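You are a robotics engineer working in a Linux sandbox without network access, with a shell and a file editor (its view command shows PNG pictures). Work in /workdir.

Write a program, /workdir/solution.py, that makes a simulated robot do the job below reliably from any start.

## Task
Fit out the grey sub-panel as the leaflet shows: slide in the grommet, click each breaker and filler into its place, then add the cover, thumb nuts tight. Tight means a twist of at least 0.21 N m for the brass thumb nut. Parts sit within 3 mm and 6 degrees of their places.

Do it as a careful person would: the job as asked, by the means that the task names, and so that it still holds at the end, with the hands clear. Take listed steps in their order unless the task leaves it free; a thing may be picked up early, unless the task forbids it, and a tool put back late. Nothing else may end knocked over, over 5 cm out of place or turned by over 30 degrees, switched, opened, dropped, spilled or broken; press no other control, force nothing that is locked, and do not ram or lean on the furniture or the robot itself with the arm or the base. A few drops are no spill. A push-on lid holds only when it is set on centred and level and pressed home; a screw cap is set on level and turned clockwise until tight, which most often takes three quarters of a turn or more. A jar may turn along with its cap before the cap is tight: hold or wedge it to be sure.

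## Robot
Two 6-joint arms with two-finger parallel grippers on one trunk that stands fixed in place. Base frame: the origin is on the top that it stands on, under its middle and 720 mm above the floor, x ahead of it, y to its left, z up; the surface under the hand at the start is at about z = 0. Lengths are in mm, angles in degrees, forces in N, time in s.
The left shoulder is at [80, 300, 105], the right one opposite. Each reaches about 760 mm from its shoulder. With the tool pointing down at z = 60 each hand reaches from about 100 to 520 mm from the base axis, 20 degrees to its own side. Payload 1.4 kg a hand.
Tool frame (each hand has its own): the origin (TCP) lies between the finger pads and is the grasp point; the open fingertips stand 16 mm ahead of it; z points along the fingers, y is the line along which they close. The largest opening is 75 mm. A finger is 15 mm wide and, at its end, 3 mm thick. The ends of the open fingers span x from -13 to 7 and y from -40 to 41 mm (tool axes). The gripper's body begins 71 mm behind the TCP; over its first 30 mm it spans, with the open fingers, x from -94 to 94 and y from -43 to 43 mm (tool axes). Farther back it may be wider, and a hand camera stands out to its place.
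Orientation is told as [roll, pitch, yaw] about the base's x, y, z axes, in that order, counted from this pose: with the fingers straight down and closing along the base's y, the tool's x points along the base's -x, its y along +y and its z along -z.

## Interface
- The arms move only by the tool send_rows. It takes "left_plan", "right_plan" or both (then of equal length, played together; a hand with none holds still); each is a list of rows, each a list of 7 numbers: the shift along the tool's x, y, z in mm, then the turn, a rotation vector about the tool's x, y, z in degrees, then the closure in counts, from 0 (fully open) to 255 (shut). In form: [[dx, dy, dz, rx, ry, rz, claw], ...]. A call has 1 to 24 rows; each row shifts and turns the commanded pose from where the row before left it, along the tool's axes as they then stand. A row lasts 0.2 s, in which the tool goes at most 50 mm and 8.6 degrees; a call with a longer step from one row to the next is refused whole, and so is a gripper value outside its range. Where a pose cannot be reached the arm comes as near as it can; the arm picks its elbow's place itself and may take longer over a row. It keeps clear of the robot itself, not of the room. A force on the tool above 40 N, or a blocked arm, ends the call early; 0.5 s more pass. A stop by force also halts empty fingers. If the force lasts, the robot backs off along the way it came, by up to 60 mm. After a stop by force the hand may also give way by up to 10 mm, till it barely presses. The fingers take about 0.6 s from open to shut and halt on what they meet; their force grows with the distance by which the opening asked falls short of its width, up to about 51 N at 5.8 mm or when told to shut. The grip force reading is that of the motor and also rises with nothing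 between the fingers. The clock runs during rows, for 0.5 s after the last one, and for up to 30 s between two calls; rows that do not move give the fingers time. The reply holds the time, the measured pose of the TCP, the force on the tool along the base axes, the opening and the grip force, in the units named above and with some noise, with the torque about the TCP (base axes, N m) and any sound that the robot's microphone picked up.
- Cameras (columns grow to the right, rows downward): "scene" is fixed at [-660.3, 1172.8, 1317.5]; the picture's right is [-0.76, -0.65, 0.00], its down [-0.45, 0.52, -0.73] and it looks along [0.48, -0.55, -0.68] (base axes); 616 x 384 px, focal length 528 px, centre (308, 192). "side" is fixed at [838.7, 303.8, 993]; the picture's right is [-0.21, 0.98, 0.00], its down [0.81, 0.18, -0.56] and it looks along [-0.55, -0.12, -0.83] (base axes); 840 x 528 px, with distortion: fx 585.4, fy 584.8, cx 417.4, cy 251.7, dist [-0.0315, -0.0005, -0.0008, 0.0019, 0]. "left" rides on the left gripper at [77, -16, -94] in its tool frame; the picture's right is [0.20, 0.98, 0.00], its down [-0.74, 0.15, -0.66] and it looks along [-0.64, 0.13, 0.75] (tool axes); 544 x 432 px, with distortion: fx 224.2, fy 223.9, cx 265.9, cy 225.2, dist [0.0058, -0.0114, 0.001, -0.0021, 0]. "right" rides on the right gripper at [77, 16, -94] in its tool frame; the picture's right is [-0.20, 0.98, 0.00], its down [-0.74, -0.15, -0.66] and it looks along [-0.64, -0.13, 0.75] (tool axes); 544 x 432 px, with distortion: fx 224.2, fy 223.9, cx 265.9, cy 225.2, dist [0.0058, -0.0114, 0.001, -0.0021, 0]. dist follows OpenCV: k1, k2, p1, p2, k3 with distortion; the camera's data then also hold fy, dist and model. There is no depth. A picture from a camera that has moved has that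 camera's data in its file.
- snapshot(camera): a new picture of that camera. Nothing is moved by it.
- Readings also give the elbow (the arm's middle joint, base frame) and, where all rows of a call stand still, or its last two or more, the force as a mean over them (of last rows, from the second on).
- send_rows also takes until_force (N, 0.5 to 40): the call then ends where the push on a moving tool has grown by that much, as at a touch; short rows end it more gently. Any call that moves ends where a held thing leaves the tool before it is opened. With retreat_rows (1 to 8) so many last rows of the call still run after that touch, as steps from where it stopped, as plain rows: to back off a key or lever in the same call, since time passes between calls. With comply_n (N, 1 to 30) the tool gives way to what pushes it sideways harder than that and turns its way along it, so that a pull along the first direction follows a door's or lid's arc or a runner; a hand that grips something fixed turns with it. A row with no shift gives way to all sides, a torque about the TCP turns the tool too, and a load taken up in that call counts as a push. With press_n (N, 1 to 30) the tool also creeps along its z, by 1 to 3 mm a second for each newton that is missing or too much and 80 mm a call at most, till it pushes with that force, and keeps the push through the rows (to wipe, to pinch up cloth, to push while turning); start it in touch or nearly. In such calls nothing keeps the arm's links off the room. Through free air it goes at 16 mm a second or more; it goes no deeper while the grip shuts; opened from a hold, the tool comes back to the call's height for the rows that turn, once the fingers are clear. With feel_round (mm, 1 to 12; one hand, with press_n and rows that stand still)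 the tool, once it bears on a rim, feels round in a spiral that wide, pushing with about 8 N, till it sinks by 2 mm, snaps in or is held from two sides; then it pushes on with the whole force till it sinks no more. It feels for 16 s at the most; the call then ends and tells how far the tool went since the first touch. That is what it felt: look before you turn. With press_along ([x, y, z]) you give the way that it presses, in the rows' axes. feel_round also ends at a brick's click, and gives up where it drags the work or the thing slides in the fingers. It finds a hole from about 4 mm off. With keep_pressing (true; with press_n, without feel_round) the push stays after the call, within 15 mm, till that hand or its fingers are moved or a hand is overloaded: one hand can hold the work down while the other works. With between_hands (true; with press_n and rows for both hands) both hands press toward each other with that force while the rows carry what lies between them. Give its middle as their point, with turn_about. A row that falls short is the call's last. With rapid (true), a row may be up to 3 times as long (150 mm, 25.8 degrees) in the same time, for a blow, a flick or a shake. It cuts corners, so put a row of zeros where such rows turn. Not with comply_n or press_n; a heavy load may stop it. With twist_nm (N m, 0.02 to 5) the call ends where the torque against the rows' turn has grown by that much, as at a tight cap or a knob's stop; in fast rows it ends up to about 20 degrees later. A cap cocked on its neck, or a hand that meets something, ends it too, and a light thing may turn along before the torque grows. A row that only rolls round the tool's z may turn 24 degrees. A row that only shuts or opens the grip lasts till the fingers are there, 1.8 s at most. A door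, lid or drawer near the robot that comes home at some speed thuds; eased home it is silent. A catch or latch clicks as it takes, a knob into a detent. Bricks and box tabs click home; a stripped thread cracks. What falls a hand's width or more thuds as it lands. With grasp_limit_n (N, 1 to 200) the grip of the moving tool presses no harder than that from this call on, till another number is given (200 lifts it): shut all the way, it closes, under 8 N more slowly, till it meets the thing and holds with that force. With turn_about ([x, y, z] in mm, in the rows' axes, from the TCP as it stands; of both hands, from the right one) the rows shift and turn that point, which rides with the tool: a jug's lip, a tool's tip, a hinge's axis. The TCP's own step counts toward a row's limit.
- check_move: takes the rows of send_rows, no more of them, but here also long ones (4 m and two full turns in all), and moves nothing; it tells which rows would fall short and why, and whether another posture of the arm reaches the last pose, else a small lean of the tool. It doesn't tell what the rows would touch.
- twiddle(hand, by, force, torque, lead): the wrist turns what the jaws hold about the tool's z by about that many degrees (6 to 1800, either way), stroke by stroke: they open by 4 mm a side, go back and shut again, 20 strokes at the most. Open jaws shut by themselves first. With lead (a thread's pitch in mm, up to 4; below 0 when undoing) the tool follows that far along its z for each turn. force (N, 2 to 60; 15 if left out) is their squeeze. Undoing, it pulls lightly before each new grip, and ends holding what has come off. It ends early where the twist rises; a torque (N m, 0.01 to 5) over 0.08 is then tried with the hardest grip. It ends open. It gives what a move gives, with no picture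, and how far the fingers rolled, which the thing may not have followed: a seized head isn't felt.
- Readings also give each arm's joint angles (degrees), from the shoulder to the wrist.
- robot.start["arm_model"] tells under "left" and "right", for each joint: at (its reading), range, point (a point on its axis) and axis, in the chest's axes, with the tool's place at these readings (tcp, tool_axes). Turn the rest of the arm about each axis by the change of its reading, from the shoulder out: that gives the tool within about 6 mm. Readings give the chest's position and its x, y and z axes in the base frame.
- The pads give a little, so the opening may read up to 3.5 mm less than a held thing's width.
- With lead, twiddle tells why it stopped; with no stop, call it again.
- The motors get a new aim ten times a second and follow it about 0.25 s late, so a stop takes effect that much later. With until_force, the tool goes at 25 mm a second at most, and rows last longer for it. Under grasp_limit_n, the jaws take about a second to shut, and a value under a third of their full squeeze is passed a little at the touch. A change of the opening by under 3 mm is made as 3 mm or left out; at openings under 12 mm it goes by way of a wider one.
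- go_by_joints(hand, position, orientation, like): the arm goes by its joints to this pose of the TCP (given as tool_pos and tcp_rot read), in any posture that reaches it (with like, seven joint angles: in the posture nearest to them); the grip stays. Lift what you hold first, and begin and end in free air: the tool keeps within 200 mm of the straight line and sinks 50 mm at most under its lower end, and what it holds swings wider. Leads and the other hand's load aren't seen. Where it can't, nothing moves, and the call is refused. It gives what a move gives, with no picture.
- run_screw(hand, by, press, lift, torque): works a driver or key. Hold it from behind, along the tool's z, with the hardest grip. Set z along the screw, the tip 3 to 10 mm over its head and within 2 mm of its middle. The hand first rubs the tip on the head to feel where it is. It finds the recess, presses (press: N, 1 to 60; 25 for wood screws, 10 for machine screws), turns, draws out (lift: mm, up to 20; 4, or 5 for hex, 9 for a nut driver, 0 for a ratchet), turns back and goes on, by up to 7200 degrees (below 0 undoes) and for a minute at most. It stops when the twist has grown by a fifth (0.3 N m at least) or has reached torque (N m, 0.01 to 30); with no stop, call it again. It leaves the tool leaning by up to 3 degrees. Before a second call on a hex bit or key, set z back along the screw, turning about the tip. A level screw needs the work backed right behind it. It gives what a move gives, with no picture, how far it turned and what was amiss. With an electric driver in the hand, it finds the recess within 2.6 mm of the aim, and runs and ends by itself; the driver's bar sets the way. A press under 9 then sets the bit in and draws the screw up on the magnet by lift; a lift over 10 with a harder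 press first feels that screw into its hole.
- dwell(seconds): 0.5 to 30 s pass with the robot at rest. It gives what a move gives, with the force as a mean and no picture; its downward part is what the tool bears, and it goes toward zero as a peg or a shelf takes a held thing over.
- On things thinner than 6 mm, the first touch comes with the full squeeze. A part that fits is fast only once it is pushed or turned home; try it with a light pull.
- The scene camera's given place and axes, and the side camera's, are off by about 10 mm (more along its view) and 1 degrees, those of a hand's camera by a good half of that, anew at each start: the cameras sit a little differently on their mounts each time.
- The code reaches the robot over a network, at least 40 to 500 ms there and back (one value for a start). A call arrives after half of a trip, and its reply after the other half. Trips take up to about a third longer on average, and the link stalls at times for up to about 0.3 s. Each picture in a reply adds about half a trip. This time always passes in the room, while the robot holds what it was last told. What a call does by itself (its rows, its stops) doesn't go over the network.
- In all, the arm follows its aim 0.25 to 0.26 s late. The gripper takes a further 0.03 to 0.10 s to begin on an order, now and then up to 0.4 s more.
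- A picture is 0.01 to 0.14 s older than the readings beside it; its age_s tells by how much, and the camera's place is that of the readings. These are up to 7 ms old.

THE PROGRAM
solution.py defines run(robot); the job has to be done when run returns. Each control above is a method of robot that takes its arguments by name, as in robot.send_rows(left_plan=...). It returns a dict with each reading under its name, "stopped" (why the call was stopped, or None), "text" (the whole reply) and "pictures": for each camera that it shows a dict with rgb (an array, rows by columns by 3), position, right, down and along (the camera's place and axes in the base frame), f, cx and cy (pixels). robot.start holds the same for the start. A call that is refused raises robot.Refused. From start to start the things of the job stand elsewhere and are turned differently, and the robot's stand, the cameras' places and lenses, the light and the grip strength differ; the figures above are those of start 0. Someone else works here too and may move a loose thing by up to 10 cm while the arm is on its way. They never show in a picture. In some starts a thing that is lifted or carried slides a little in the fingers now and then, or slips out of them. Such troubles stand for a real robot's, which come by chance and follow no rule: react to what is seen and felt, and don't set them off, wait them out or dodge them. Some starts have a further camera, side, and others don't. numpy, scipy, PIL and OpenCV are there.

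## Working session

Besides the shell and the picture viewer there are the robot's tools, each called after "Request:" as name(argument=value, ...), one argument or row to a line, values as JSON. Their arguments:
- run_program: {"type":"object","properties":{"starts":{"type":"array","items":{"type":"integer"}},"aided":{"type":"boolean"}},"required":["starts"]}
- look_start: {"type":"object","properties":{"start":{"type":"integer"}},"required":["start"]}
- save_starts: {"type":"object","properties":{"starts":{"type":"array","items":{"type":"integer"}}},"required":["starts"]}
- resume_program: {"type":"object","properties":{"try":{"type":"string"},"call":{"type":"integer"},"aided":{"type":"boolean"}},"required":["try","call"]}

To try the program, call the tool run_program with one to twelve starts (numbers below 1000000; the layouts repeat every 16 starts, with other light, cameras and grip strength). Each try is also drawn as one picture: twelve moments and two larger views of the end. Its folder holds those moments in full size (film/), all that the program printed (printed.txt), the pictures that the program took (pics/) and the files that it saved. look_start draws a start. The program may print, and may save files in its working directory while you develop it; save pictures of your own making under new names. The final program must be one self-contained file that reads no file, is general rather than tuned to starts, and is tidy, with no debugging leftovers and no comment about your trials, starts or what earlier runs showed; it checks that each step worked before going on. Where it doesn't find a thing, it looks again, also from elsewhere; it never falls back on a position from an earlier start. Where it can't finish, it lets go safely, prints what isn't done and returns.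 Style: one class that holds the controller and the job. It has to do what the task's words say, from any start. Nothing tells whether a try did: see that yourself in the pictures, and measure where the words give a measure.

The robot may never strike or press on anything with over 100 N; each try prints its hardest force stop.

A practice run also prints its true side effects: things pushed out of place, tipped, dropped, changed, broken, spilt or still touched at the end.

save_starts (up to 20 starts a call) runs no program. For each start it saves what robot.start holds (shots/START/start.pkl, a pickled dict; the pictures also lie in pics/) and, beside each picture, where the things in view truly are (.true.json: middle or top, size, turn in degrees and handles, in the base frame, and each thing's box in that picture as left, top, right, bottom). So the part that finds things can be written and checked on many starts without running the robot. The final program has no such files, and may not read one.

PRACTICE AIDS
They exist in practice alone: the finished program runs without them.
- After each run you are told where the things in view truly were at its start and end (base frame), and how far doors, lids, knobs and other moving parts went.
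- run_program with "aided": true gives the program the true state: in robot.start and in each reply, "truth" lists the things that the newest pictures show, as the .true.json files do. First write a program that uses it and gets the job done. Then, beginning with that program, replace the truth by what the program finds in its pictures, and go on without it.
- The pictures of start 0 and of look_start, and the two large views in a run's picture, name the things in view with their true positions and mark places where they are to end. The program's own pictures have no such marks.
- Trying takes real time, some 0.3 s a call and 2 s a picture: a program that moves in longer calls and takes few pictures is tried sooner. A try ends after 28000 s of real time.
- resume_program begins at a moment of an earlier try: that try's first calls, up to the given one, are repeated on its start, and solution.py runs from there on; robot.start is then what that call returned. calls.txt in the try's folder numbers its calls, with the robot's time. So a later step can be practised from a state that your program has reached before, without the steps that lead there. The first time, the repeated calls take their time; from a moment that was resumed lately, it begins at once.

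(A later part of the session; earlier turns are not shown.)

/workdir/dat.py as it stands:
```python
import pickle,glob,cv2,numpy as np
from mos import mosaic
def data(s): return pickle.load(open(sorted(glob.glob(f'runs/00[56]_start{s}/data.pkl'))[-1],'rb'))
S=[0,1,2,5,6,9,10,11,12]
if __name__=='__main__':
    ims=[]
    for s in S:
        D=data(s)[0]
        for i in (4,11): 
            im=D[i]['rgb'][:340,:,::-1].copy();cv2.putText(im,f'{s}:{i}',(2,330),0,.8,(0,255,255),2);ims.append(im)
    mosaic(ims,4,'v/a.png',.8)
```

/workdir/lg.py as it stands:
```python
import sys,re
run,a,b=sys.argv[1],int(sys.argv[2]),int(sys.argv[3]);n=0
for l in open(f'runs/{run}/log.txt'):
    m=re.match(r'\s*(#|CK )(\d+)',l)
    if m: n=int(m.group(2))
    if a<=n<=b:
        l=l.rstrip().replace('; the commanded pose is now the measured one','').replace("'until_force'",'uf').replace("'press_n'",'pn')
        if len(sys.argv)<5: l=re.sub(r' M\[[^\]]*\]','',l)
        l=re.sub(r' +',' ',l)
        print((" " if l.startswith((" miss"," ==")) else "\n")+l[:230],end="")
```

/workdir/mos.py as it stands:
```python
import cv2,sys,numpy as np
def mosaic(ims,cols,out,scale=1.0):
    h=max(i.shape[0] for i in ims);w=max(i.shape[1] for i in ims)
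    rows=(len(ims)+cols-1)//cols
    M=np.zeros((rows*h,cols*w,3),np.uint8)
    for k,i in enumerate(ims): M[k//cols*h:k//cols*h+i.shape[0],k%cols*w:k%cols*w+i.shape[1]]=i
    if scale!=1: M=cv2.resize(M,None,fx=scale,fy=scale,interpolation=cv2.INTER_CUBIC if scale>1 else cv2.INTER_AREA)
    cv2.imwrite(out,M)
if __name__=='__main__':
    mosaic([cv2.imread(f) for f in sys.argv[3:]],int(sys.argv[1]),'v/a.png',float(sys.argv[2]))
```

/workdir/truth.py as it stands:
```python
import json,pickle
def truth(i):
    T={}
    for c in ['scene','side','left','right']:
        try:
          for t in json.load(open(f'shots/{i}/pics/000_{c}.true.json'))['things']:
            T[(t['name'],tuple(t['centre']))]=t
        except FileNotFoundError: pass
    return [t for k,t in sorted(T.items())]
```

```bash
cd /workdir; cat ed.py ovs.py dev.py; grep -n "ERR\|TAKE\|CK\|SHOVE" runs/016_start1/log.txt | cut -c1-200 | head -90
```

```text
def sub(p,*pairs):
    s=open(p).read()
    for a,b in pairs:
        assert a in s,(p,a);s=s.replace(a,b)
    open(p,'w').write(s)
def between(p,a,b,new):
    s=open(p).read();i=s.index(a);j=s.index(b,i) if b else len(s);open(p,'w').write(s[:i]+new+s[j:])
import sys,cv2,glob
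from mos import mosaic
run=sys.argv[1];cols=int(sys.argv[2]);sc=float(sys.argv[3]);box=[int(v) for v in sys.argv[4].split(',')] if ',' in sys.argv[4] else None
ims=[]
for n in sys.argv[5 if box else 4:]:
    im=cv2.imread(f'runs/{run}/ov/{n}.jpg')
    if box: im=im[box[1]:box[3],box[0]:box[2]].copy();cv2.putText(im,n,(2,im.shape[0]-6),0,.6,(0,255,255),2)
    ims.append(im)
mosaic(ims,cols,'v/a.png',sc)
import glob,pickle,time,sys
from dat import *
exec(''.join(open(f).read() for f in sorted(glob.glob('src/[a-y]_*.py'))))
np.set_printoptions(precision=2,suppress=True,linewidth=200)
def fake(D):
    st=dict(D[0]['read']);st['pictures']={'left':D[0],'right':D[1]};return Record(start=st)
def drawfit(view,fits,s=1.0,text='',rows=350):
    im=cv2.resize((255*np.clip(view.rgb[:,:,::-1],0,1)**.8).astype(np.uint8),None,fx=s,fy=s,interpolation=cv2.INTER_CUBIC)
    for u,ok in fits:
        for p,w in zip(u,ok): cv2.circle(im,tuple((((p+.5)*s-.5)*16).astype(int).tolist()),12,(0,255,0) if w else (0,0,255),-1,cv2.LINE_AA,4)
    im=im[:int(rows*s)].copy();cv2.putText(im,text,(2,im.shape[0]-6),0,.6,(0,255,255),2);return im
def dots(view,fit): return edge_pixels(view,fit.edges,fit.pose)[1],fit.agrees
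from truth import truth
KIND={'blue':'blue','yellow':'yellow','red':'red','green':'green','white':'white','black':'grommet','grey':'cover','brass':'nut','leaflet':'leaflet'}
def true_things(s):
    out=[]
    for t in truth(s%16):
        k=KIND.get(t['name'].split()[0])
        if not k: continue
        x,y,z=t['centre'];a=t['yaw']
        if k in POLES and t['tilt']>45: T=shift(x,y,POLES[k]*PITCH/2-.4)@turn(Z,a+180*(k=='white'))@turn(Y,90)@turn(Z,90)@shift(z=-SHAPES[k].middle[2])
        elif k=='leaflet': T=shift(x,y)@turn(Z,a+90)@shift(-96.5)
        else: T=shift(x,y)@turn(Z,a+90*(k in('cover','grommet')))
        out.append((k,T))
    return out
def calibrate(s,verbose=False):
    D=data(s)[0];J=PanelFitter(fake(D));out=[];ab=J.absorb
    def absorb(view,thing,fit,floor):
        if thing and thing.kind=='panel':
            w=twist_between(thing.pose,fit.pose);out.append('%s%.1f/%.1f'%(view.arm.name[0],norm(w[:3]),norm(w[3:])))
        ab(view,thing,fit,floor)
    J.absorb=absorb
    for i,d in enumerate(D):
        J.read(d['read']);arm=J.arms[d['hand']=='left'];v=J.view_of(arm,d)
        ok=arm.panel_looks>=2 and J.track(v,J.panel) or J.seek_panel(v)
        arm.panel_looks+=ok
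    J.absorb=ab
    if verbose: print(s,' '.join(out));print('  ',J.panel.pose[:2,3],J.arms[0].errors[:6],J.arms[1].errors[:6],np.sqrt(np.diag(J.covariance))[:6])
    return J,D
import zlib
def looks(run): return sorted(int(f.split('/')[-1][:-4]) for f in glob.glob(f'runs/{run}/lk/*.pkl'))
def state(run,n,kind='ck'):
    J=PanelFitter.__new__(PanelFitter);J.__dict__.update(pickle.load(open(f'runs/{run}/ck/{n}.pkl','rb')));return refresh(J)
def refresh(J):
    for t in J.things+[a.load for a in J.arms if a.load]: t.shape=SHAPES[t.kind];t.__dict__.setdefault('seen_from',np.zeros(3))
    for a in J.arms: a.spheres=arm_spheres(a.side)
    return J
def prelook(run,n):
    pre,name,pic,tr=pickle.loads(zlib.decompress(open(f'runs/{run}/lk/{n}.pkl','rb').read()));J=PanelFitter.__new__(PanelFitter);J.__dict__.update(pickle.loads(pre))
    J.robot=Record(snapshot=lambda camera:{'pictures':{name:pic}});return refresh(J),J.arms[name=='left'],pic
def crop(v,c,text='',z=3,h=100,fits=()):
    im=drawfit(v,fits,z,rows=432);im=cv2.copyMakeBorder(im,h,h,h,h,0);c=(np.array(c)*z).astype(int).clip(0,(544*z,432*z))+h;im=im[c[1]-h:c[1]+h,c[0]-h:c[0]+h].copy()
    for i,t in enumerate(text.split('\n')): cv2.putText(im,t,(2,12+13*i),0,.42,(0,255,255))
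    return im
39:CK 38 advance 0 grommet missing ['green', 'red', 'blue', 'yellow', 'white', 'nut', 'leaflet'] t97 cpu 21
105:TAKE grommet8 left tilt 20 w 44 at [190.  -6.   0.   0.   0. -76.] -> [ 135.  -79.    0.    0.    0. -178.] last False cost 16
129:CK 119 advance 0 grommet missing ['yellow', 'leaflet'] t268 cpu 55
151:TAKE grommet95 right tilt 0 w 14 at [ 140.  -79.    0.    0.    0. -179.] -> [ 188. -160.   22.    0.    0.  179.] last True cost 8
230:CK 184 advance 1 green missing [] t368 cpu 63
231:TAKE green47 right tilt 48 w 58 at [ 102. -443.   25.   90.    0.    1.] -> [ 121. -491.    0.    0.    0.  -45.] last False cost 24
251:ERR the green lies badly in the fingers
252:CK 197 tidy t391 cpu 65
265:CK 206 advance 1 green missing ['green'] t406 cpu 69
268:TAKE green105 right tilt 45 w 58 at [ 160. -493.   25.   90.    0.  -62.] -> [ 180. -467.    0.    0.    0.  102.] last False cost 19
293:CK 225 advance 1 green missing [] t434 cpu 71
294:TAKE green106 right tilt 8 w 58 at [ 180. -467.    0.    0.    0.  102.] -> [ 341. -113.   14.    0.    0.  179.] last True cost 10
331:CK 247 advance 2 yellow missing [] t466 cpu 73
332:TAKE yellow103 right tilt 0 w 58 at [ 167. -588.    0.    0.    0.   35.] -> [ 340. -151.   14.    0.    0.   -1.] last True cost 10
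372:CK 271 advance 3 blue missing [] t505 cpu 76
373:TAKE blue48 right tilt 90 w 58 at [ 267. -487.   12.   90.   -0.  148.] -> [ 317. -383.   12.   90.    0.  -51.] last False cost 25
401:CK 289 advance 3 blue missing [] t533 cpu 79
402:TAKE blue107 right tilt 45 w 58 at [ 316. -384.   12.   90.    0.  -50.] -> [ 291. -405.    0.    0.    0.  105.] last False cost 17
417:ERR the right hand has met something
418:CK 298 tidy t549 cpu 82
425:CK 301 advance 3 blue missing [] t555 cpu 82
426:TAKE blue107 right tilt 45 w 58 at [ 316. -384.   12.   90.   -0.  -50.] -> [ 269. -402.    0.    0.    0.  152.] last False cost 17
456:CK 321 advance 3 blue missing [] t588 cpu 85
457:TAKE blue108 right tilt 0 w 58 at [ 270. -402.    0.    0.    0.  152.] -> [ 340. -176.   14.    0.    0.   -1.] last True cost 8
503:CK 348 advance 4 yellow missing [] t630 cpu 88
504:TAKE yellow5 right tilt 180 w 61 at [ 204. -378.   12.   90.    0. -134.] -> [ 252. -349.   12.   90.    0.  -32.] last False cost 25
520:ERR the fingers do not hold the yellow as they should
521:CK 358 tidy t643 cpu 89
524:CK 359 advance 4 yellow missing ['yellow'] t645 cpu 90
527:TAKE yellow5 right tilt 180 w 61 at [ 204. -378.   12.   90.    0. -134.] -> [ 236. -380.   12.   90.    0.  -60.] last False cost 25
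543:ERR the fingers do not hold the yellow as they should
544:CK 371 tidy t658 cpu 92
547:CK 372 advance 4 yellow missing ['yellow'] t660 cpu 92
550:TAKE yellow5 right tilt 105 w 58 at [ 204. -378.   12.   90.    0. -134.] -> [ 248. -374.   12.   90.    0.  -54.] last False cost 25
576:CK 391 advance 4 yellow missing [] t688 cpu 95
577:TAKE yellow109 right tilt 45 w 58 at [ 248. -374.   12.   90.    0.  -55.] -> [ 247. -372.    0.    0.    0.  121.] last False cost 16
602:CK 408 advance 4 yellow missing [] t719 cpu 98
603:TAKE yellow110 right tilt 0 w 58 at [ 248. -372.    0.    0.    0.  121.] -> [ 339. -202.   14.    0.    0.   -1.] last True cost 8
647:CK 434 advance 5 white missing [] t760 cpu 101
648:TAKE white21 right tilt 45 w 58 at [ 407. -434.   12.   90.   -0.  -62.] -> [ 377. -444.    0.    0.    0.  131.] last False cost 20
677:CK 453 advance 5 white missing [] t790 cpu 103
678:TAKE white111 right tilt 8 w 58 at [ 379. -444.    0.    0.    0.  131.] -> [ 338. -227.   14.    0.    0.   -1.] last True cost 12
712:CK 474 advance 6 blue missing [] t826 cpu 106
713:TAKE blue24 right tilt 180 w 61 at [ 378. -327.   12.   90.    0.    8.] -> [ 332. -380.   12.   90.    0.  -31.] last False cost 29
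737:CK 490 advance 6 blue missing [] t850 cpu 109
738:TAKE blue112 right tilt 45 w 58 at [ 331. -380.   12.   90.    0.  -31.] -> [ 115. -121.    0.    0.    0.  101.] last False cost 19
754:ERR the fingers do not hold the blue as they should
755:CK 500 tidy t866 cpu 111
762:CK 503 advance 6 blue missing ['blue'] t871 cpu 111
765:TAKE blue112 right tilt 48 w 58 at [ 331. -380.   12.   90.    0.  -31.] -> [ 311. -410.    0.    0.    0.  129.] last False cost 20
796:CK 525 advance 6 blue missing [] t902 cpu 114
797:TAKE blue113 right tilt 16 w 58 at [ 312. -409.    0.    0.    0.  129.] -> [251. -99.  14.   0.   0. 179.] last True cost 11
834:CK 547 advance 7 white missing [] t934 cpu 117
835:TAKE white88 right tilt 160 w 54 at [ 421. -640.   12.   90.   -0.   91.] -> [ 347. -500.   12.   90.    0.  176.] last False cost 34
862:CK 565 advance 7 white missing [] t962 cpu 119
863:TAKE white114 right tilt 45 w 58 at [ 347. -501.   12.   90.    0.  176.] -> [165.  47.   0.   0.   0. 166.] last False cost 22
879:ERR the fingers do not hold the white as they should
880:CK 575 tidy t976 cpu 121
887:CK 578 advance 7 white missing ['white'] t982 cpu 121
890:TAKE white114 right tilt 48 w 58 at [ 348. -501.   12.   90.    0.  175.] -> [ 119.    1.    0.    0.    0. -180.] last False cost 23
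919:CK 599 advance 7 white missing [] t1011 cpu 123
920:TAKE white115 left tilt 8 w 58 at [ 121.    5.    0.    0.    0. -178.] -> [ 250. -124.   14.    0.    0.  179.] last True cost 12
1036:ERR the white does not go in
1037:CK 662 tidy t1099 cpu 126
1058:CK 675 advance 7 white missing [] t1121 cpu 128
1059:TAKE white116 left tilt 8 w 58 at [ 122. -131.    0.    0.    0.   90.] -> [ 250. -124.   14.    0.    0.   -1.] last True cost 11
1169:ERR the white does not go in
1170:CK 735 tidy t1204 cpu 132
1192:CK 749 advance 7 white missing [] t1232 cpu 135
1193:TAKE white117 left tilt 8 w 58 at [ 112. -124.    0.    0.    0.   79.] -> [ 250. -124.   14.    0.    0.   -1.] last True cost 11
1307:ERR the white does not go in
1308:CK 810 tidy t1310 cpu 139
1328:CK 823 advance 7 white missing [] t1333 cpu 141
1329:TAKE white118 left tilt 8 w 58 at [116. -70.   0.   0.   0. 119.] -> [ 250. -124.   14.    0.    0.   -1.] last True cost 11
1432:ERR the white does not go in
1433:CK 879 tidy t1407 cpu 144
1454:CK 892 advance 7 white missing [] t1429 cpu 147
1455:TAKE white119 left tilt 8 w 58 at [129. -74.   0.   0.   0. -94.] -> [ 250. -124.   14.    0.    0.  179.] last True cost 11
1575:ERR the white does not go in
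1576:CK 957 tidy t1519 cpu 151
1597:CK 970 advance 7 white missing [] t1541 cpu 153
1598:TAKE white120 left tilt 8 w 58 at [117. -96.   0.   0.   0. -94.] -> [ 250. -124.   14.    0.    0.  179.] last True cost 11
1715:ERR the white does not go in
1716:CK 1033 tidy t1623 cpu 156
1737:CK 1046 advance 7 white missing [] t1644 cpu 159
1738:TAKE white121 left tilt 8 w 58 at [ 122.  -90.    0.    0.    0. -105.] -> [ 250. -124.   14.    0.    0.  179.] last True cost 11
1841:ERR the white does not go in
1842:CK 1102 tidy t1717 cpu 163
1863:CK 1115 advance 7 white missing [] t1738 cpu 166
1864:TAKE white122 left tilt 8 w 58 at [ 109. -106.    0.    0.    0. -122.] -> [ 250. -124.   14.    0.    0.  179.] last True cost 13
```

```bash
cd /workdir; python3 lg.py 016_start1 599 662; echo; echo ------; python3 lg.py 016_start1 453 474
```

```text
 #599 look r whi115:0.80/0.6 cov37:0.76/1.0
CK 599 advance 7 white missing [] t1011 cpu 123
TAKE white115 left tilt 8 w 58 at [ 121. 5. 0. 0. 0. -178.] -> [ 250. -124. 14. 0. 0. 179.] last True cost 12
 #600 r 24 t1018 F[-0.3, 0.5, -1.2] w75.0 stops so far: 3, the hardest at 48 N
 #601 r 6 t1020 F[-0.2, 0.8, -0.4] w75.0 stops so far: 3, the hardest at 48 N
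 #602 l 21 t1024 F[-0.3, 1.4, -1.3] w75.0 stops so far: 3, the hardest at 48 N
 #603 look l pan4:0.54/0.7 whi115:0.78/1.0 nut19:0.61/0.1
 #604 l 2 t1026 F[0.4, -0.4, 0.9] w75.0 stops so far: 3, the hardest at 48 N  miss [ 0.8 -1.2 2.6 -0.4 -0.3 0.3]
 #605 l 5 {uf: 20} t1028 F[0.6, 0.6, 0.5] w75.0 stops so far: 3, the hardest at 48 N  miss [-1.2 0.2 -1.1 0.2 0.2 -0.3]
 #606 look l whi115:0.81/0.8
 #607 l 2 t1029 F[1.1, 0.8, 0.5] w75.0 stops so far: 3, the hardest at 48 N  miss [ 0.1 0.4 0.3 0. -0.3 -0.3]
 #608 l 3 t1030 F[-0.4, -0.4, 0.1] w57.2 stops so far: 3, the hardest at 48 N
 #609 l 5 t1032 F[0.1, -0.6, -1.4] w57.2 stops so far: 3, the hardest at 48 N  miss [ 0.1 1. -3.8 0.4 0.1 -0. ]
 #610 l 10 t1035 F[-2.9, 5.7, -2.0] w57.2 stops so far: 3, the hardest at 48 N
 #611 look l pan4:0.58/2.3 yel15:0.76/0.6 lea89:0.97/3.1 LOAD True 0.61>0.86 [-0.1 -0. 0. ]
 #612 l 7 {uf: 15} t1039 F[0.1, -0.4, -1.0] w57.1 stops so far: 3, the hardest at 48 N  miss [-1.5 -0.3 3.4 -0.2 0. -0. ]
 #613 look l pan4:0.43/2.1! lea89:1.00/3.8 LOAD True 0.78>0.94 [-0.1 -0. 0. ]
 #614 l 2 t1040 F[0.4, -1.5, 0.3] w57.1 stops so far: 3, the hardest at 48 N  miss [-0.6 -0.7 -4.4 0.2 -0.1 0. ]
 #615 l 2 t1041 F[-2.2, 4.4, -1.9] w57.1 stops so far: 3, the hardest at 48 N  miss [ 0.2 -0.2 -1.8 0.3 -0. 0.1]
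 #616 l 2 t1042 F[0.2, -0.5, -0.4] w57.1 stops so far: 3, the hardest at 48 N  miss [-0.5 -0.5 -0.7 0. 0.3 0. ]
 #617 l 2 t1043 F[0.4, -1.2, -0.7] w57.1 stops so far: 3, the hardest at 48 N  miss [ 0.1 -0.7 0.3 -0.5 -0.1 0.1]
 #618 l 2 t1044 F[-0.1, -0.5, 0.2] w57.1 stops so far: 3, the hardest at 48 N  miss [ 0.2 -0.7 2.9 -0.4 0. 0.1]
 #619 l 2 t1045 F[0.1, -1.0, 0.3] w57.1 stops so far: 3, the hardest at 48 N  miss [-0.2 -0.3 0.6 -0.1 0. -0.4]  == settle [-0.3 -0.3 11.6 -0.1 0. -0.4]
 #620 l 6 {pn: 4} t1047 F[2.8, -5.6, 4.3] w57.1 stops so far: 3, the hardest at 48 N  == press [ 0.5 -0.2 6.6 -0.7 -0.3 -0.3]
 #621 l 3 {pn: 4} t1048 F[1.1, -3.4, 3.7] w57.1 stops so far: 3, the hardest at 48 N  == press [ 0.3 -0.1 6.1 -1.4 -0.5 -0.4]
 #622 l 6 {pn: 4} t1050 F[-0.5, -0.3, 6.1] w57.1 stops so far: 3, the hardest at 48 N  == press [-1.1 -1. 4.9 -1. -0.3 -0.6]
 #623 l 3 {pn: 4} t1051 F[0.8, -0.9, 5.7] w57.1 stops so far: 3, the hardest at 48 N  == press [-1.4 -1.1 4.8 -1.4 -0.5 -0.5]
 #624 l 6 {pn: 12} t1053 F[1.2, -0.8, 9.5] w57.1 stops so far: 3, the hardest at 48 N  == press [-1.5 -1.2 3.8 -2.1 -1. -0.5]
 #625 l 6 {pn: 30} t1055 F[1.1, 0.2, 18.5] w57.1 stops so far: 3, the hardest at 48 N  == press [-2.3 -1.9 -1. -3.7 -2. -0.5]
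 #626 l 6 {pn: 30} t1056 F[0.2, 1.3, 24.8] w57.2 stops so far: 3, the hardest at 48 N  == press [-2.8 -2.9 -2.1 -4.8 -2.2 -0.6]
 #627 l 3 {uf: 12} t1058 F[-1.6, 3.3, 27.5] w57.2 stops so far: 3, the hardest at 48 N  miss [ 0.4 0.9 6.9 -0.6 0. -0. ]
 #628 l 4 {pn: 2} t1059 F[-1.5, 4.0, 15.3] w57.2 heard: snap stops so far: 3, the hardest at 48 N  == press [-2.2 -2.7 -2. -3.9 -1.7 -0.5]
 #629 l 3 {uf: 25} t1060 F[-1.1, 3.0, 10.5] w57.2 stops so far: 3, the hardest at 48 N  miss [ 0.7 -0.5 -16.1 1. 0.4 0. ]
 #630 look l LOAD True 0.97>0.81 [-0. -0. -0.]
 #631 l 3 {uf: 15} t1062 F[-1.1, 2.1, 5.4] w57.2 stops so far: 3, the hardest at 48 N  miss [ -0.1 2.6 -15.4 1.7 0. -0.1]
 #632 look l pan4:0.45/1.1! LOAD True 0.67>0.85 [ 0.6 -0. 1.7]
 #633 l 3 t1064 F[1.0, -1.0, 3.2] w57.2 stops so far: 3, the hardest at 48 N  miss [ 0.3 -1.2 -11.1 1. 0.2 0.2]
 #634 l 2 t1065 F[0.6, -1.7, -0.5] w57.2 stops so far: 3, the hardest at 48 N  miss [ 0.8 -0.8 -10.6 0.7 0.3 0.2]
 #635 l 2 t1066 F[0.8, -2.9, -2.9] w57.2 stops so far: 3, the hardest at 48 N  miss [ 1. -0.2 -10.3 0.5 0.3 0.2]
 #636 l 2 t1067 F[2.1, -4.3, -6.6] w57.2 stops so far: 3, the hardest at 48 N  miss [-0.2 -0.1 -9.5 0.5 0.4 0. ]
 #637 l 2 t1068 F[1.7, -4.0, -7.7] w57.2 stops so far: 3, the hardest at 48 N  miss [ 0.3 0.4 -8.9 0.8 0.5 0. ]
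 #638 l 2 t1069 F[2.8, -4.3, -12.1] w57.2 stops so far: 3, the hardest at 48 N  miss [-0.3 0.4 -8.4 0.6 0.4 -0.1]  == settle [-0.5 0.7 2.6 0.6 0.4 -0.1]
 #639 l 6 {pn: 4} t1071 F[4.0, -6.3, -4.1] w57.2 stops so far: 3, the hardest at 48 N  == press [-0.3 -0.7 2. -1.4 -0.4 -0.1]
 #640 l 6 {pn: 12} t1072 F[0.6, -1.4, 4.0] w57.2 stops so far: 3, the hardest at 48 N  == press [-1.6 -1.9 0.5 -3.4 -1.3 -0.2]
 #641 l 6 {pn: 30} t1074 F[2.1, -1.7, 17.7] w57.2 stops so far: 3, the hardest at 48 N  == press [-2.3 -2.5 -0.6 -5.5 -2. -0.2]
 #642 l 6 {pn: 30} t1076 F[1.8, 2.8, 23.8] w57.2 stops so far: 3, the hardest at 48 N  == press [-2.7 -3.4 -1.8 -6.9 -2.3 -0.2]
 #643 l 3 {uf: 12} t1077 F[0.3, 3.7, 26.8] w57.2 stops so far: 3, the hardest at 48 N  miss [-0.1 -0.1 7.5 -0.4 -0.1 0. ]
 #644 l 4 {pn: 2} t1078 F[-2.5, 5.0, 13.8] w57.2 stops so far: 3, the hardest at 48 N  == press [-2.3 -3.5 -1.3 -6.2 -2.2 -0.2]
 #645 l 3 {uf: 25} t1080 F[-2.6, 5.3, 6.7] w57.2 stops so far: 3, the hardest at 48 N  miss [ 0.3 -0.3 -15.6 0.9 0.2 -0. ]
 #646 look l LOAD True 0.79>0.28 [-0.1 -0.1 -0. ]
 #647 l 4 {uf: 15} t1082 F[-0.6, 2.8, 4.1] w57.2 stops so far: 3, the hardest at 48 N  miss [ -1.5 1.7 -15.6 1.6 -0. 0. ]
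 #648 look l pan4:0.45/2.2! lea89:1.00/2.3 LOAD True 0.89>0.89 [-0. -0. -0.]
 #649 l 2 t1083 F[-0.1, -2.1, 2.7] w57.2 stops so far: 3, the hardest at 48 N  miss [ 0.3 -1.9 -10.9 0.7 0.1 0.3]
 #650 l 2 t1084 F[-2.0, 2.6, -3.5] w57.2 stops so far: 3, the hardest at 48 N  miss [ 0.4 -1.4 -10.4 0.8 0.3 0.2]
 #651 l 2 t1085 F[0.7, -3.2, -3.1] w57.2 stops so far: 3, the hardest at 48 N  miss [ 0.6 -1. -9.9 0.6 0.4 0.2]
 #652 l 2 t1086 F[-0.8, 1.6, -8.7] w57.2 stops so far: 3, the hardest at 48 N  miss [ 1. 0.1 -9.7 0.6 0.4 0.2]
 #653 l 2 t1087 F[1.9, -3.7, -10.5] w57.2 stops so far: 3, the hardest at 48 N  miss [ 0.1 -0.1 -8.9 0.4 0.6 -0.1]
 #654 l 2 t1088 F[0.2, -3.7, -13.0] w57.2 stops so far: 3, the hardest at 48 N  miss [ 1.1 0.1 -8.2 0.4 0.7 -0.1]  == settle [ 0.6 0.4 2.8 0.4 0.7 -0.1]
 #655 l 6 {pn: 4} t1090 F[3.7, -6.5, -3.6] w57.2 stops so far: 3, the hardest at 48 N  == press [-0.3 -1. 2.3 -1.6 -0.3 -0.3]
 #656 l 6 {pn: 12} t1092 F[3.4, -5.1, 4.0] w57.2 stops so far: 3, the hardest at 48 N  == press [-1.5 -2.9 1. -3.9 -1.2 -0.4]
 #657 l 6 {pn: 30} t1094 F[2.2, -2.0, 17.0] w57.2 stops so far: 3, the hardest at 48 N  == press [-2.2 -3.4 -1.1 -5.9 -2.1 -0.4]
 #658 l 6 {pn: 30} t1095 F[1.1, 2.3, 23.5] w57.2 stops so far: 3, the hardest at 48 N  == press [-2.7 -3.6 -1.7 -7.6 -2.4 -0.4]
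 #659 l 3 {uf: 12} t1097 F[1.7, 3.6, 26.9] w57.2 stops so far: 3, the hardest at 48 N  miss [-0.1 0.2 7.5 -0.4 -0.2 -0.1]
 #660 l 4 {pn: 2} t1098 F[-1.7, 6.0, 14.3] w57.2 stops so far: 3, the hardest at 48 N  == press [-2.2 -3.7 -1. -6.7 -2.3 -0.4]
 #661 l 3 {uf: 25} t1099 F[0.2, 4.4, 8.8] w57.2 stops so far: 3, the hardest at 48 N  miss [ -0. -0.4 -15.7 1.1 0.1 0. ]
 #662 look l LOAD True 0.73>0.23 [ 1.4 -0.5 2.6]
ERR the white does not go in
CK 662 tidy t1099 cpu 126
------

 #453 look r pan4:0.76/0.4 whi111:0.50/0.5 red55:0.85/0.3 blu24:0.71/0.4 blu49:0.72/1.0
CK 453 advance 5 white missing [] t790 cpu 103
TAKE white111 right tilt 8 w 58 at [ 379. -444. 0. 0. 0. 131.] -> [ 338. -227. 14. 0. 0. -1.] last True cost 12
 #454 r 24 t798 F[2.2, -2.0, 0.7] w75.0 stops so far: 1, the hardest at 48 N
 #455 r 5 t799 F[-0.7, 0.3, 0.1] w75.0 stops so far: 1, the hardest at 48 N
 #456 look r pan4:0.57/0.2 whi111:0.88/1.4 blu24:0.79/0.4 red55:0.93/0.8 blu49:0.77/0.5
 #457 r 2 t800 F[-1.0, -0.7, 0.4] w75.0 stops so far: 1, the hardest at 48 N  miss [ 0.3 -0.3 0.5 -0.3 -0.1 0.1]
 #458 r 5 {uf: 20} t802 F[0.9, -1.9, -0.4] w75.0 stops so far: 1, the hardest at 48 N  miss [ 0.4 0.1 1.9 -0.1 -0. 0.2]
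 #459 look r whi111:0.88/0.6
 #460 r 2 t804 F[0.5, -0.6, 0.6] w75.0 stops so far: 1, the hardest at 48 N  miss [-0.3 0. -0.8 -0.1 0.1 0.2]
 #461 r 3 t805 F[-0.5, -0.7, -0.7] w57.1 stops so far: 1, the hardest at 48 N
 #462 r 5 t807 F[2.6, -1.6, -0.4] w57.1 stops so far: 1, the hardest at 48 N  miss [-0. 1.2 -3.1 0.2 0.4 -0.1]
 #463 r 22 t812 F[-0.9, 0.5, 0.7] w57.1 stops so far: 1, the hardest at 48 N
 #464 look r pan4:0.71/0.6 red55:0.89/0.3 LOAD True 0.67>0.87 [0.1 0. 0. ]
 #465 r 7 {uf: 15} t815 F[-0.1, -0.7, -0.1] w57.1 stops so far: 1, the hardest at 48 N  miss [ 0.3 0.4 0.3 0.2 -0.2 0. ]
 #466 look r pan4:0.65/0.7 red55:0.79/0.6 LOAD True 0.86>0.91 [-0. -0. 0.]
 #467 r 2 t816 F[-0.3, -0.3, 0.4] w57.1 stops so far: 1, the hardest at 48 N  miss [ 0.7 -0.3 0.5 -0. -0.1 -0. ]  == settle [ 0.7 -0.3 11.5 -0. -0.1 -0. ]
 #468 r 6 {pn: 4} t818 F[1.3, -0.8, 3.4] w57.1 stops so far: 1, the hardest at 48 N  == press [ 0.4 -1.1 5. -0.1 -0.1 -0. ]
 #469 r 6 {pn: 12} t820 F[-0.4, -1.1, 9.4] w57.1 stops so far: 1, the hardest at 48 N  == press [ 0.2 -0.9 2.3 -0. -0.7 0.1]
 #470 r 6 {pn: 30} t822 F[0.6, -0.1, 25.9] w57.1 heard: snap stops so far: 1, the hardest at 48 N  == press [ 0.2 -0.7 -2.2 0.1 -1.2 0.2]
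 #471 r 4 {pn: 2} t823 F[-4.1, -1.5, 8.2] w57.1 stops so far: 1, the hardest at 48 N  == press [ 0.5 -0.8 -1. 0.2 -1.2 0.2]
 #472 r 3 t824 F[-0.3, 0.1, 9.3] w67.9 stops so far: 1, the hardest at 48 N
 #473 r 7 t826 F[-0.8, -0.3, -0.5] w68.1 stops so far: 1, the hardest at 48 N  miss [ -1.2 -1.5 -16.7 -0.5 2.3 -0.8]
 #474 look r PLACED white ('0.80', array([ 1.1, 1. , 0.3, 0.2, -1.3, 0.6])) match 0.94
CK 474 advance 6 blue missing [] t826 cpu 106
TAKE blue24 right tilt 180 w 61 at [ 378. -327. 12. 90. 0. 8.] -> [ 332. -380. 12. 90. 0. -31.] last False cost 29
```

```bash
cd /workdir; python3 lg.py 016_start1 184 197; echo; echo ------; python3 lg.py 016_start1 289 298;echo; echo ------; python3 lg.py 016_start1 348 358; echo; echo ------; python3 lg.py 016_start1 490 500; echo; echo ------; python3 lg.py 016_start1 565 575
```

```text
 #184 look r PLACED grommet ('0.68', array([-0.5, 0.1, -1.2, -0.6, 0.3, 0.1])) match 0.98
CK 184 advance 1 green missing [] t368 cpu 63
TAKE green47 right tilt 48 w 58 at [ 102. -443. 25. 90. 0. 1.] -> [ 121. -491. 0. 0. 0. -45.] last False cost 24
 #185 r 24 t374 F[-0.2, 1.2, -0.8] w75.0
 #186 r 4 t376 F[-1.3, 1.5, 0.3] w75.0
 #187 look r gre47:0.98/0.4 blu48:0.81/0.9
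 #188 r 4 t377 F[0.2, 0.6, 0.5] w75.0  miss [-0.4 -1.1 -1. -9.8 -2.3 0.1]
 #189 r 7 {uf: 20} t379 F[-1.3, -2.5, 7.3] w74.9  miss [ 1.7 -6.2 9.2 -1.9 -1.4 -0.5]
 #190 look r gre47:0.86/0.9
 #191 r 3 t381 F[-2.2, -6.1, 15.0] w74.8  miss [ 3.9 -0.5 12.8 -0.2 -2.2 -1.2]
 #192 r 3 t382 F[-3.8, -3.6, 22.7] w74.7  miss [ 3.1 1.9 13.3 1. -1.9 -0.9]
 #193 r 3 t383 F[-2.4, -4.8, 27.3] w74.8  miss [ 2.3 1.5 13.1 1.2 -1.7 -0.4]
 #194 r 3 t385 F[0.7, -5.0, 13.8] w57.8
 #195 r 12 t388 F[2.2, 0.5, 7.4] w57.8  miss [ -4.2 16.6 -26.6 -23.9 -3.7 1.3]
 #196 r 16 t391 F[0.6, 0.5, 6.3] w57.8
 #197 look r yel94:0.11/4.2! yel103:0.85/7.3 LOAD False 0.00>0.28 [0. 0. 0.]
ERR the green lies badly in the fingers
CK 197 tidy t391 cpu 65
------

 #289 look r pan4:0.67/0.5 yel5:0.80/0.6 blu107:0.74/1.8 whi21:0.92/0.1 blu24:0.79/0.6 blu49:0.88/0.5
CK 289 advance 3 blue missing [] t533 cpu 79
TAKE blue107 right tilt 45 w 58 at [ 316. -384. 12. 90. 0. -50.] -> [ 291. -405. 0. 0. 0. 105.] last False cost 17
 #290 r 24 t541 F[-0.6, -0.3, 0.6] w74.5
 #291 r 4 t543 F[0.3, 0.5, 0.6] w74.5
 #292 look r pan4:0.72/0.5 blu107:0.86/0.6 whi21:0.79/0.4 blu24:0.66/0.3
 #293 r 2 t544 F[-1.0, -0.3, 0.2] w74.5  miss [ 0.3 -0.7 0.4 0.1 0. -0.1]
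 #294 r 5 {uf: 20} t546 F[-5.4, -3.3, 10.9] w74.2  miss [-1.3 -7.9 8.2 -0.2 0.1 -1.3]
 #295 look r blu107:0.80/1.2
 #296 r 3 t548 F[-11.0, -8.2, 22.3] w74.4  miss [-2.2 -8.9 6.7 -1.2 1.2 -1.3]
 #297 r 2 t548 F[-17.7, -8.1, 31.8] w74.4  miss [-3.2 -6. 3.6 -0.5 1.7 -1.2]
 #298 r 2 t549 F[-3.0, 1.0, 5.5] w74.2 stops so far: 1, the hardest at 48 N stopped in row 2 (right hand): the force on the tool passed its limit at 48 N (the readings are from after the stop)  miss [-5.2 -8.8 7.3 -0.8 2.9 -1.6]
ERR the right hand has met something
CK 298 tidy t549 cpu 82
------

 #348 look r PLACED blue ('0.93', array([ 0.4, 0.7, -0.3, 1. , -1.2, 0.1])) match 0.85
CK 348 advance 4 yellow missing [] t630 cpu 88
TAKE yellow5 right tilt 180 w 61 at [ 204. -378. 12. 90. 0. -134.] -> [ 252. -349. 12. 90. 0. -32.] last False cost 25
 #349 r 11 t635 F[-0.4, 0.2, 0.7] w75.0 stops so far: 1, the hardest at 48 N
 #350 look r yel5:0.83/1.1
 #351 r 2 t636 F[-0.5, 0.0, 0.4] w75.0 stops so far: 1, the hardest at 48 N  miss [ 0.8 -0.4 1.8 0.1 -0.1 -0.1]
 #352 r 5 {uf: 20} t637 F[0.7, 0.1, -0.1] w75.0 stops so far: 1, the hardest at 48 N  miss [ 0.8 -0.4 35.7 0.1 -0.1 -0.1]
 #353 look r yel5:0.86/0.8
 #354 r 5 t638 F[0.9, 0.8, 0.5] w75.0 stops so far: 1, the hardest at 48 N  miss [ 0.8 -0.2 38.8 0.2 -0.1 -0.1]
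 #355 r 5 t639 F[0.5, 0.0, -0.1] w75.0 stops so far: 1, the hardest at 48 N  miss [ 0.8 -0.2 38.8 0.2 -0.1 -0.1]
 #356 r 5 t639 F[-0.3, 0.2, -0.4] w75.0 stops so far: 1, the hardest at 48 N  miss [ 0.8 -0.2 38.8 0.2 -0.1 -0.1]
 #357 r 3 t641 F[1.2, -1.3, 0.9] w0.0 stops so far: 1, the hardest at 48 N
 #358 r 3 t643 F[-0.3, 0.1, -0.2] w74.6 stops so far: 1, the hardest at 48 N
ERR the fingers do not hold the yellow as they should
CK 358 tidy t643 cpu 89
------

 #490 look r blu112:0.82/1.3 blu49:0.95/0.9
CK 490 advance 6 blue missing [] t850 cpu 109
TAKE blue112 right tilt 45 w 58 at [ 331. -380. 12. 90. 0. -31.] -> [ 115. -121. 0. 0. 0. 101.] last False cost 19
 #491 r 17 t856 F[-0.3, -0.2, 0.8] w74.5 stops so far: 1, the hardest at 48 N
 #492 look r pan4:0.75/0.2 blu112:0.77/1.0
 #493 r 2 t858 F[0.4, 0.2, 0.5] w74.5 stops so far: 1, the hardest at 48 N  miss [-0.6 -1.2 -0.2 0.3 0.1 -0.3]
 #494 r 5 {uf: 20} t860 F[-4.5, -5.0, 8.7] w74.4 stops so far: 1, the hardest at 48 N  miss [-2.6 -9.3 7.9 -0.2 0.2 -0.9]
 #495 look r blu112:0.81/1.5
 #496 r 3 t861 F[-5.6, -9.6, 17.4] w74.5 stops so far: 1, the hardest at 48 N  miss [-0.9 -9. 5.1 -2.4 1.2 -0.5]
 #497 r 3 t862 F[-8.5, -11.3, 23.0] w74.5 stops so far: 1, the hardest at 48 N  miss [-2.1 -6.8 3.9 -2.1 1.3 -0.4]
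 #498 r 3 t864 F[-9.8, -12.5, 29.3] w74.6 stops so far: 1, the hardest at 48 N  miss [-2.5 -5.6 2.4 -1.4 1.4 0. ]
 #499 r 3 t864 F[0.8, -0.9, -0.3] w62.3 stops so far: 2, the hardest at 48 N stopped in row 1 (right hand): the force on the tool passed its limit at 40 N (the readings are from after the stop)
 #500 r 3 t866 F[-0.6, -1.0, 1.6] w75.0 stops so far: 2, the hardest at 48 N
ERR the fingers do not hold the blue as they should
CK 500 tidy t866 cpu 111
------

 #565 look r whi114:0.79/0.7 blu49:0.95/0.6
CK 565 advance 7 white missing [] t962 cpu 119
TAKE white114 right tilt 45 w 58 at [ 347. -501. 12. 90. 0. 176.] -> [165. 47. 0. 0. 0. 166.] last False cost 22
 #566 r 18 t968 F[0.4, -0.4, 0.7] w75.0 stops so far: 2, the hardest at 48 N
 #567 look r whi114:0.98/0.7 blu49:0.87/1.3
 #568 r 2 t969 F[0.6, 0.3, 0.3] w75.0 stops so far: 2, the hardest at 48 N  miss [ 1.6 0.4 -0.8 -0.1 0. 0.4]
 #569 r 5 {uf: 20} t971 F[0.8, 4.6, 6.9] w75.0 stops so far: 2, the hardest at 48 N  miss [ 4.6 5.7 8.3 0.1 -0.3 0.9]
 #570 look r whi114:0.94/1.9
 #571 r 3 t972 F[0.6, 7.7, 14.4] w74.8 stops so far: 2, the hardest at 48 N  miss [ 7.1 5.7 9.4 0.4 -0.3 1.5]
 #572 r 2 t973 F[3.3, 13.9, 23.4] w74.7 stops so far: 2, the hardest at 48 N  miss [ 6.6 4.8 8.5 0.6 -0.4 1.6]
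 #573 r 2 t974 F[1.5, 16.8, 30.9] w74.7 stops so far: 2, the hardest at 48 N  miss [3.8 4.2 6.1 0.6 0.2 1.2]
 #574 r 3 t975 F[-0.1, 1.0, 0.9] w66.5 stops so far: 3, the hardest at 48 N stopped in row 1 (right hand): the force on the tool passed its limit at 40 N (the readings are from after the stop)
 #575 r 3 t976 F[0.0, 1.2, 3.0] w74.6 stops so far: 3, the hardest at 48 N
ERR the fingers do not hold the white as they should
CK 575 tidy t976 cpu 121
```

```bash
cd /workdir; grep -n "snap" runs/016_start1/log.txt | cut -c1-150 | head -30; sed -n 350,357p runs/016_start1/calls.txt | cut -c1-400; python3 lg.py 016_start1 686 700 | sed 's/stops so far[^N]*N//'; python3 ovs.py 016_start1 2 0.8 190 295 495 570
```

```text
323:  #243 r 6 {'press_n': 30} t461 F[0.2, 1.2, 20.9] M[-0.39, 0.89, -0.03] w57.8 heard: snap
364:  #267 r 6 {'press_n': 30} t500 F[-1.1, -3.8, 23.9] M[-0.44, 0.64, 0.03] w57.4 heard: snap
495:  #344 r 6 {'press_n': 30} t626 F[-0.9, -4.5, 24.8] M[-0.43, 0.72, 0.03] w57.4 heard: snap stops so far: 1, the hardest at 48 N
639:  #430 r 6 {'press_n': 30} t755 F[0.9, -5.0, 24.2] M[-0.4, 0.82, 0.1] w57.4 heard: snap stops so far: 1, the hardest at 48 N
704:  #470 r 6 {'press_n': 30} t822 F[0.6, -0.1, 25.9] M[-0.7, 1.14, -0.03] w57.1 heard: snap stops so far: 1, the hardest at 48 N
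826:  #543 r 6 {'press_n': 30} t929 F[-1.8, -4.1, 24.5] M[-0.34, 0.64, 0.2] w57.4 heard: snap stops so far: 2, the hardest at 48 N
969:  #628 l 4 {'press_n': 2} t1059 F[-1.5, 4.0, 15.3] M[0.01, 0.06, -0.04] w57.2 heard: snap stops so far: 3, the hardest at 48 N
1102:  #701 l 4 {'press_n': 2} t1163 F[-1.4, 4.8, 14.3] M[-0.02, -0.02, -0.01] w57.1 heard: snap stops so far: 3, the hardest at 48 N
1240:  #776 l 4 {'press_n': 2} t1270 F[-2.9, 4.7, 14.6] M[0.02, 0.01, -0.04] w57.2 heard: snap stops so far: 3, the hardest at 48 N
1365:  #845 l 4 {'press_n': 2} t1366 F[-3.4, 6.4, 15.8] M[0.01, -0.06, -0.01] w57.1 heard: snap stops so far: 3, the hardest at 48 N
1508:  #923 l 4 {'press_n': 2} t1479 F[-1.9, 4.5, 16.3] M[0.0, -0.01, 0.0] w57.2 heard: snap stops so far: 3, the hardest at 48 N
1648:  #999 l 4 {'press_n': 2} t1582 F[-1.6, 4.9, 15.7] M[-0.01, -0.04, -0.02] w57.1 heard: snap stops so far: 3, the hardest at 48 N
1774:  #1068 l 4 {'press_n': 2} t1676 F[-1.8, 5.8, 16.2] M[-0.05, -0.02, -0.03] w57.2 heard: snap stops so far: 3, the hardest at 48 N
1902:  #1138 l 4 {'press_n': 2} t1771 F[-1.8, 4.2, 14.1] M[-0.02, -0.03, -0.07] w57.1 heard: snap stops so far: 3, the hardest at 48 N
2036:  #1212 l 4 {'press_n': 2} t1881 F[-3.9, 5.1, 15.1] M[-0.02, -0.02, 0.01] w57.2 heard: snap stops so far: 3, the hardest at 48 N
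2169:  #1284 l 4 {'press_n': 2} t1975 F[-0.3, 0.7, 18.2] M[0.07, 0.04, 0.0] w57.1 heard: snap stops so far: 3, the hardest at 48 N
2308:  #1360 l 4 {'press_n': 2} t2083 F[-2.3, 4.4, 14.7] M[-0.01, 0.02, -0.03] w57.1 heard: snap stops so far: 3, the hardest at 48 N
2443:  #1434 l 4 {'press_n': 2} t2189 F[-2.3, 4.4, 15.4] M[0.0, -0.02, -0.04] w57.1 heard: snap stops so far: 3, the hardest at 48 N
2582:  #1510 l 4 {'press_n': 2} t2296 F[-1.1, 4.1, 15.4] M[-0.01, 0.01, -0.06] w57.2 heard: snap stops so far: 3, the hardest at 48 N
350 635.0 s snapshot
351 636.1 s send_rows
352 636.9 s send_rows
353 637.0 s snapshot
354 637.9 s send_rows
355 638.6 s send_rows
356 639.4 s send_rows
357 641.0 s send_rows

 #686 l 16 t1144 F[3.4, -5.1, 1.7] w57.1 
 #687 look l pan4:0.59/1.5 yel15:0.87/0.3 lea89:0.94/3.1 LOAD True 0.71>0.88 [-1.5 1.5 -0.4]
 #688 l 7 {uf: 15} t1147 F[0.7, -0.3, -0.7] w57.1   miss [-2. -1. -0.3 0.2 0.2 -0.2]
 #689 look l pan4:0.42/0.3! lea89:1.00/3.1 LOAD True 0.84>0.86 [ 0. -0. 0.]
 #690 l 2 t1149 F[0.1, 0.2, -0.5] w57.1   miss [-1.4 -0.6 -3. 0.4 0.2 -0.3]
 #691 l 2 t1150 F[0.2, -1.6, -0.5] w57.1   miss [ 0.9 -0.3 1.2 -0.3 0.1 0.1]
 #692 l 2 t1151 F[0.8, -1.6, -0.3] w57.1   miss [-0.5 -0.4 1.1 -0.2 0.1 -0. ]
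 #693 l 2 t1152 F[0.8, -1.9, -0.2] w57.1   miss [ 0.4 0.1 0.9 -0.1 0.1 -0. ]
 #694 l 2 t1153 F[-1.9, 5.0, -1.6] w57.1   miss [ 0.1 -0.3 1. 0. -0.3 -0.1]
 #695 l 2 t1154 F[0.1, -1.3, 0.3] w57.1   miss [-0.4 -0.2 -2.2 -0.2 0.2 0.2]  == settle [-0.5 -0.3 8.8 -0.2 0.2 0.2]
 #696 l 6 {pn: 4} t1155 F[1.5, -1.8, 1.8] w57.1   == press [-0.3 -2.2 4.3 -0.8 -0.2 0.2]
 #697 l 6 {pn: 12} t1157 F[0.1, -1.7, 8.6] w57.1   == press [-0.9 -2.3 2.8 -1.9 -0.7 0.1]
 #698 l 6 {pn: 30} t1159 F[0.3, 0.3, 18.3] w57.1   == press [-1.9 -3.1 -2.3 -3.7 -1.7 0.2]
 #699 l 6 {pn: 30} t1161 F[-0.7, 1.8, 24.9] w57.1   == press [-2.7 -4.2 -3.4 -4.9 -2.1 0.2]
 #700 l 3 {uf: 12} t1162 F[0.6, 4.4, 27.0] w57.1   miss [-0.7 0.4 6.5 -0.4 -0.1 0. ]
```

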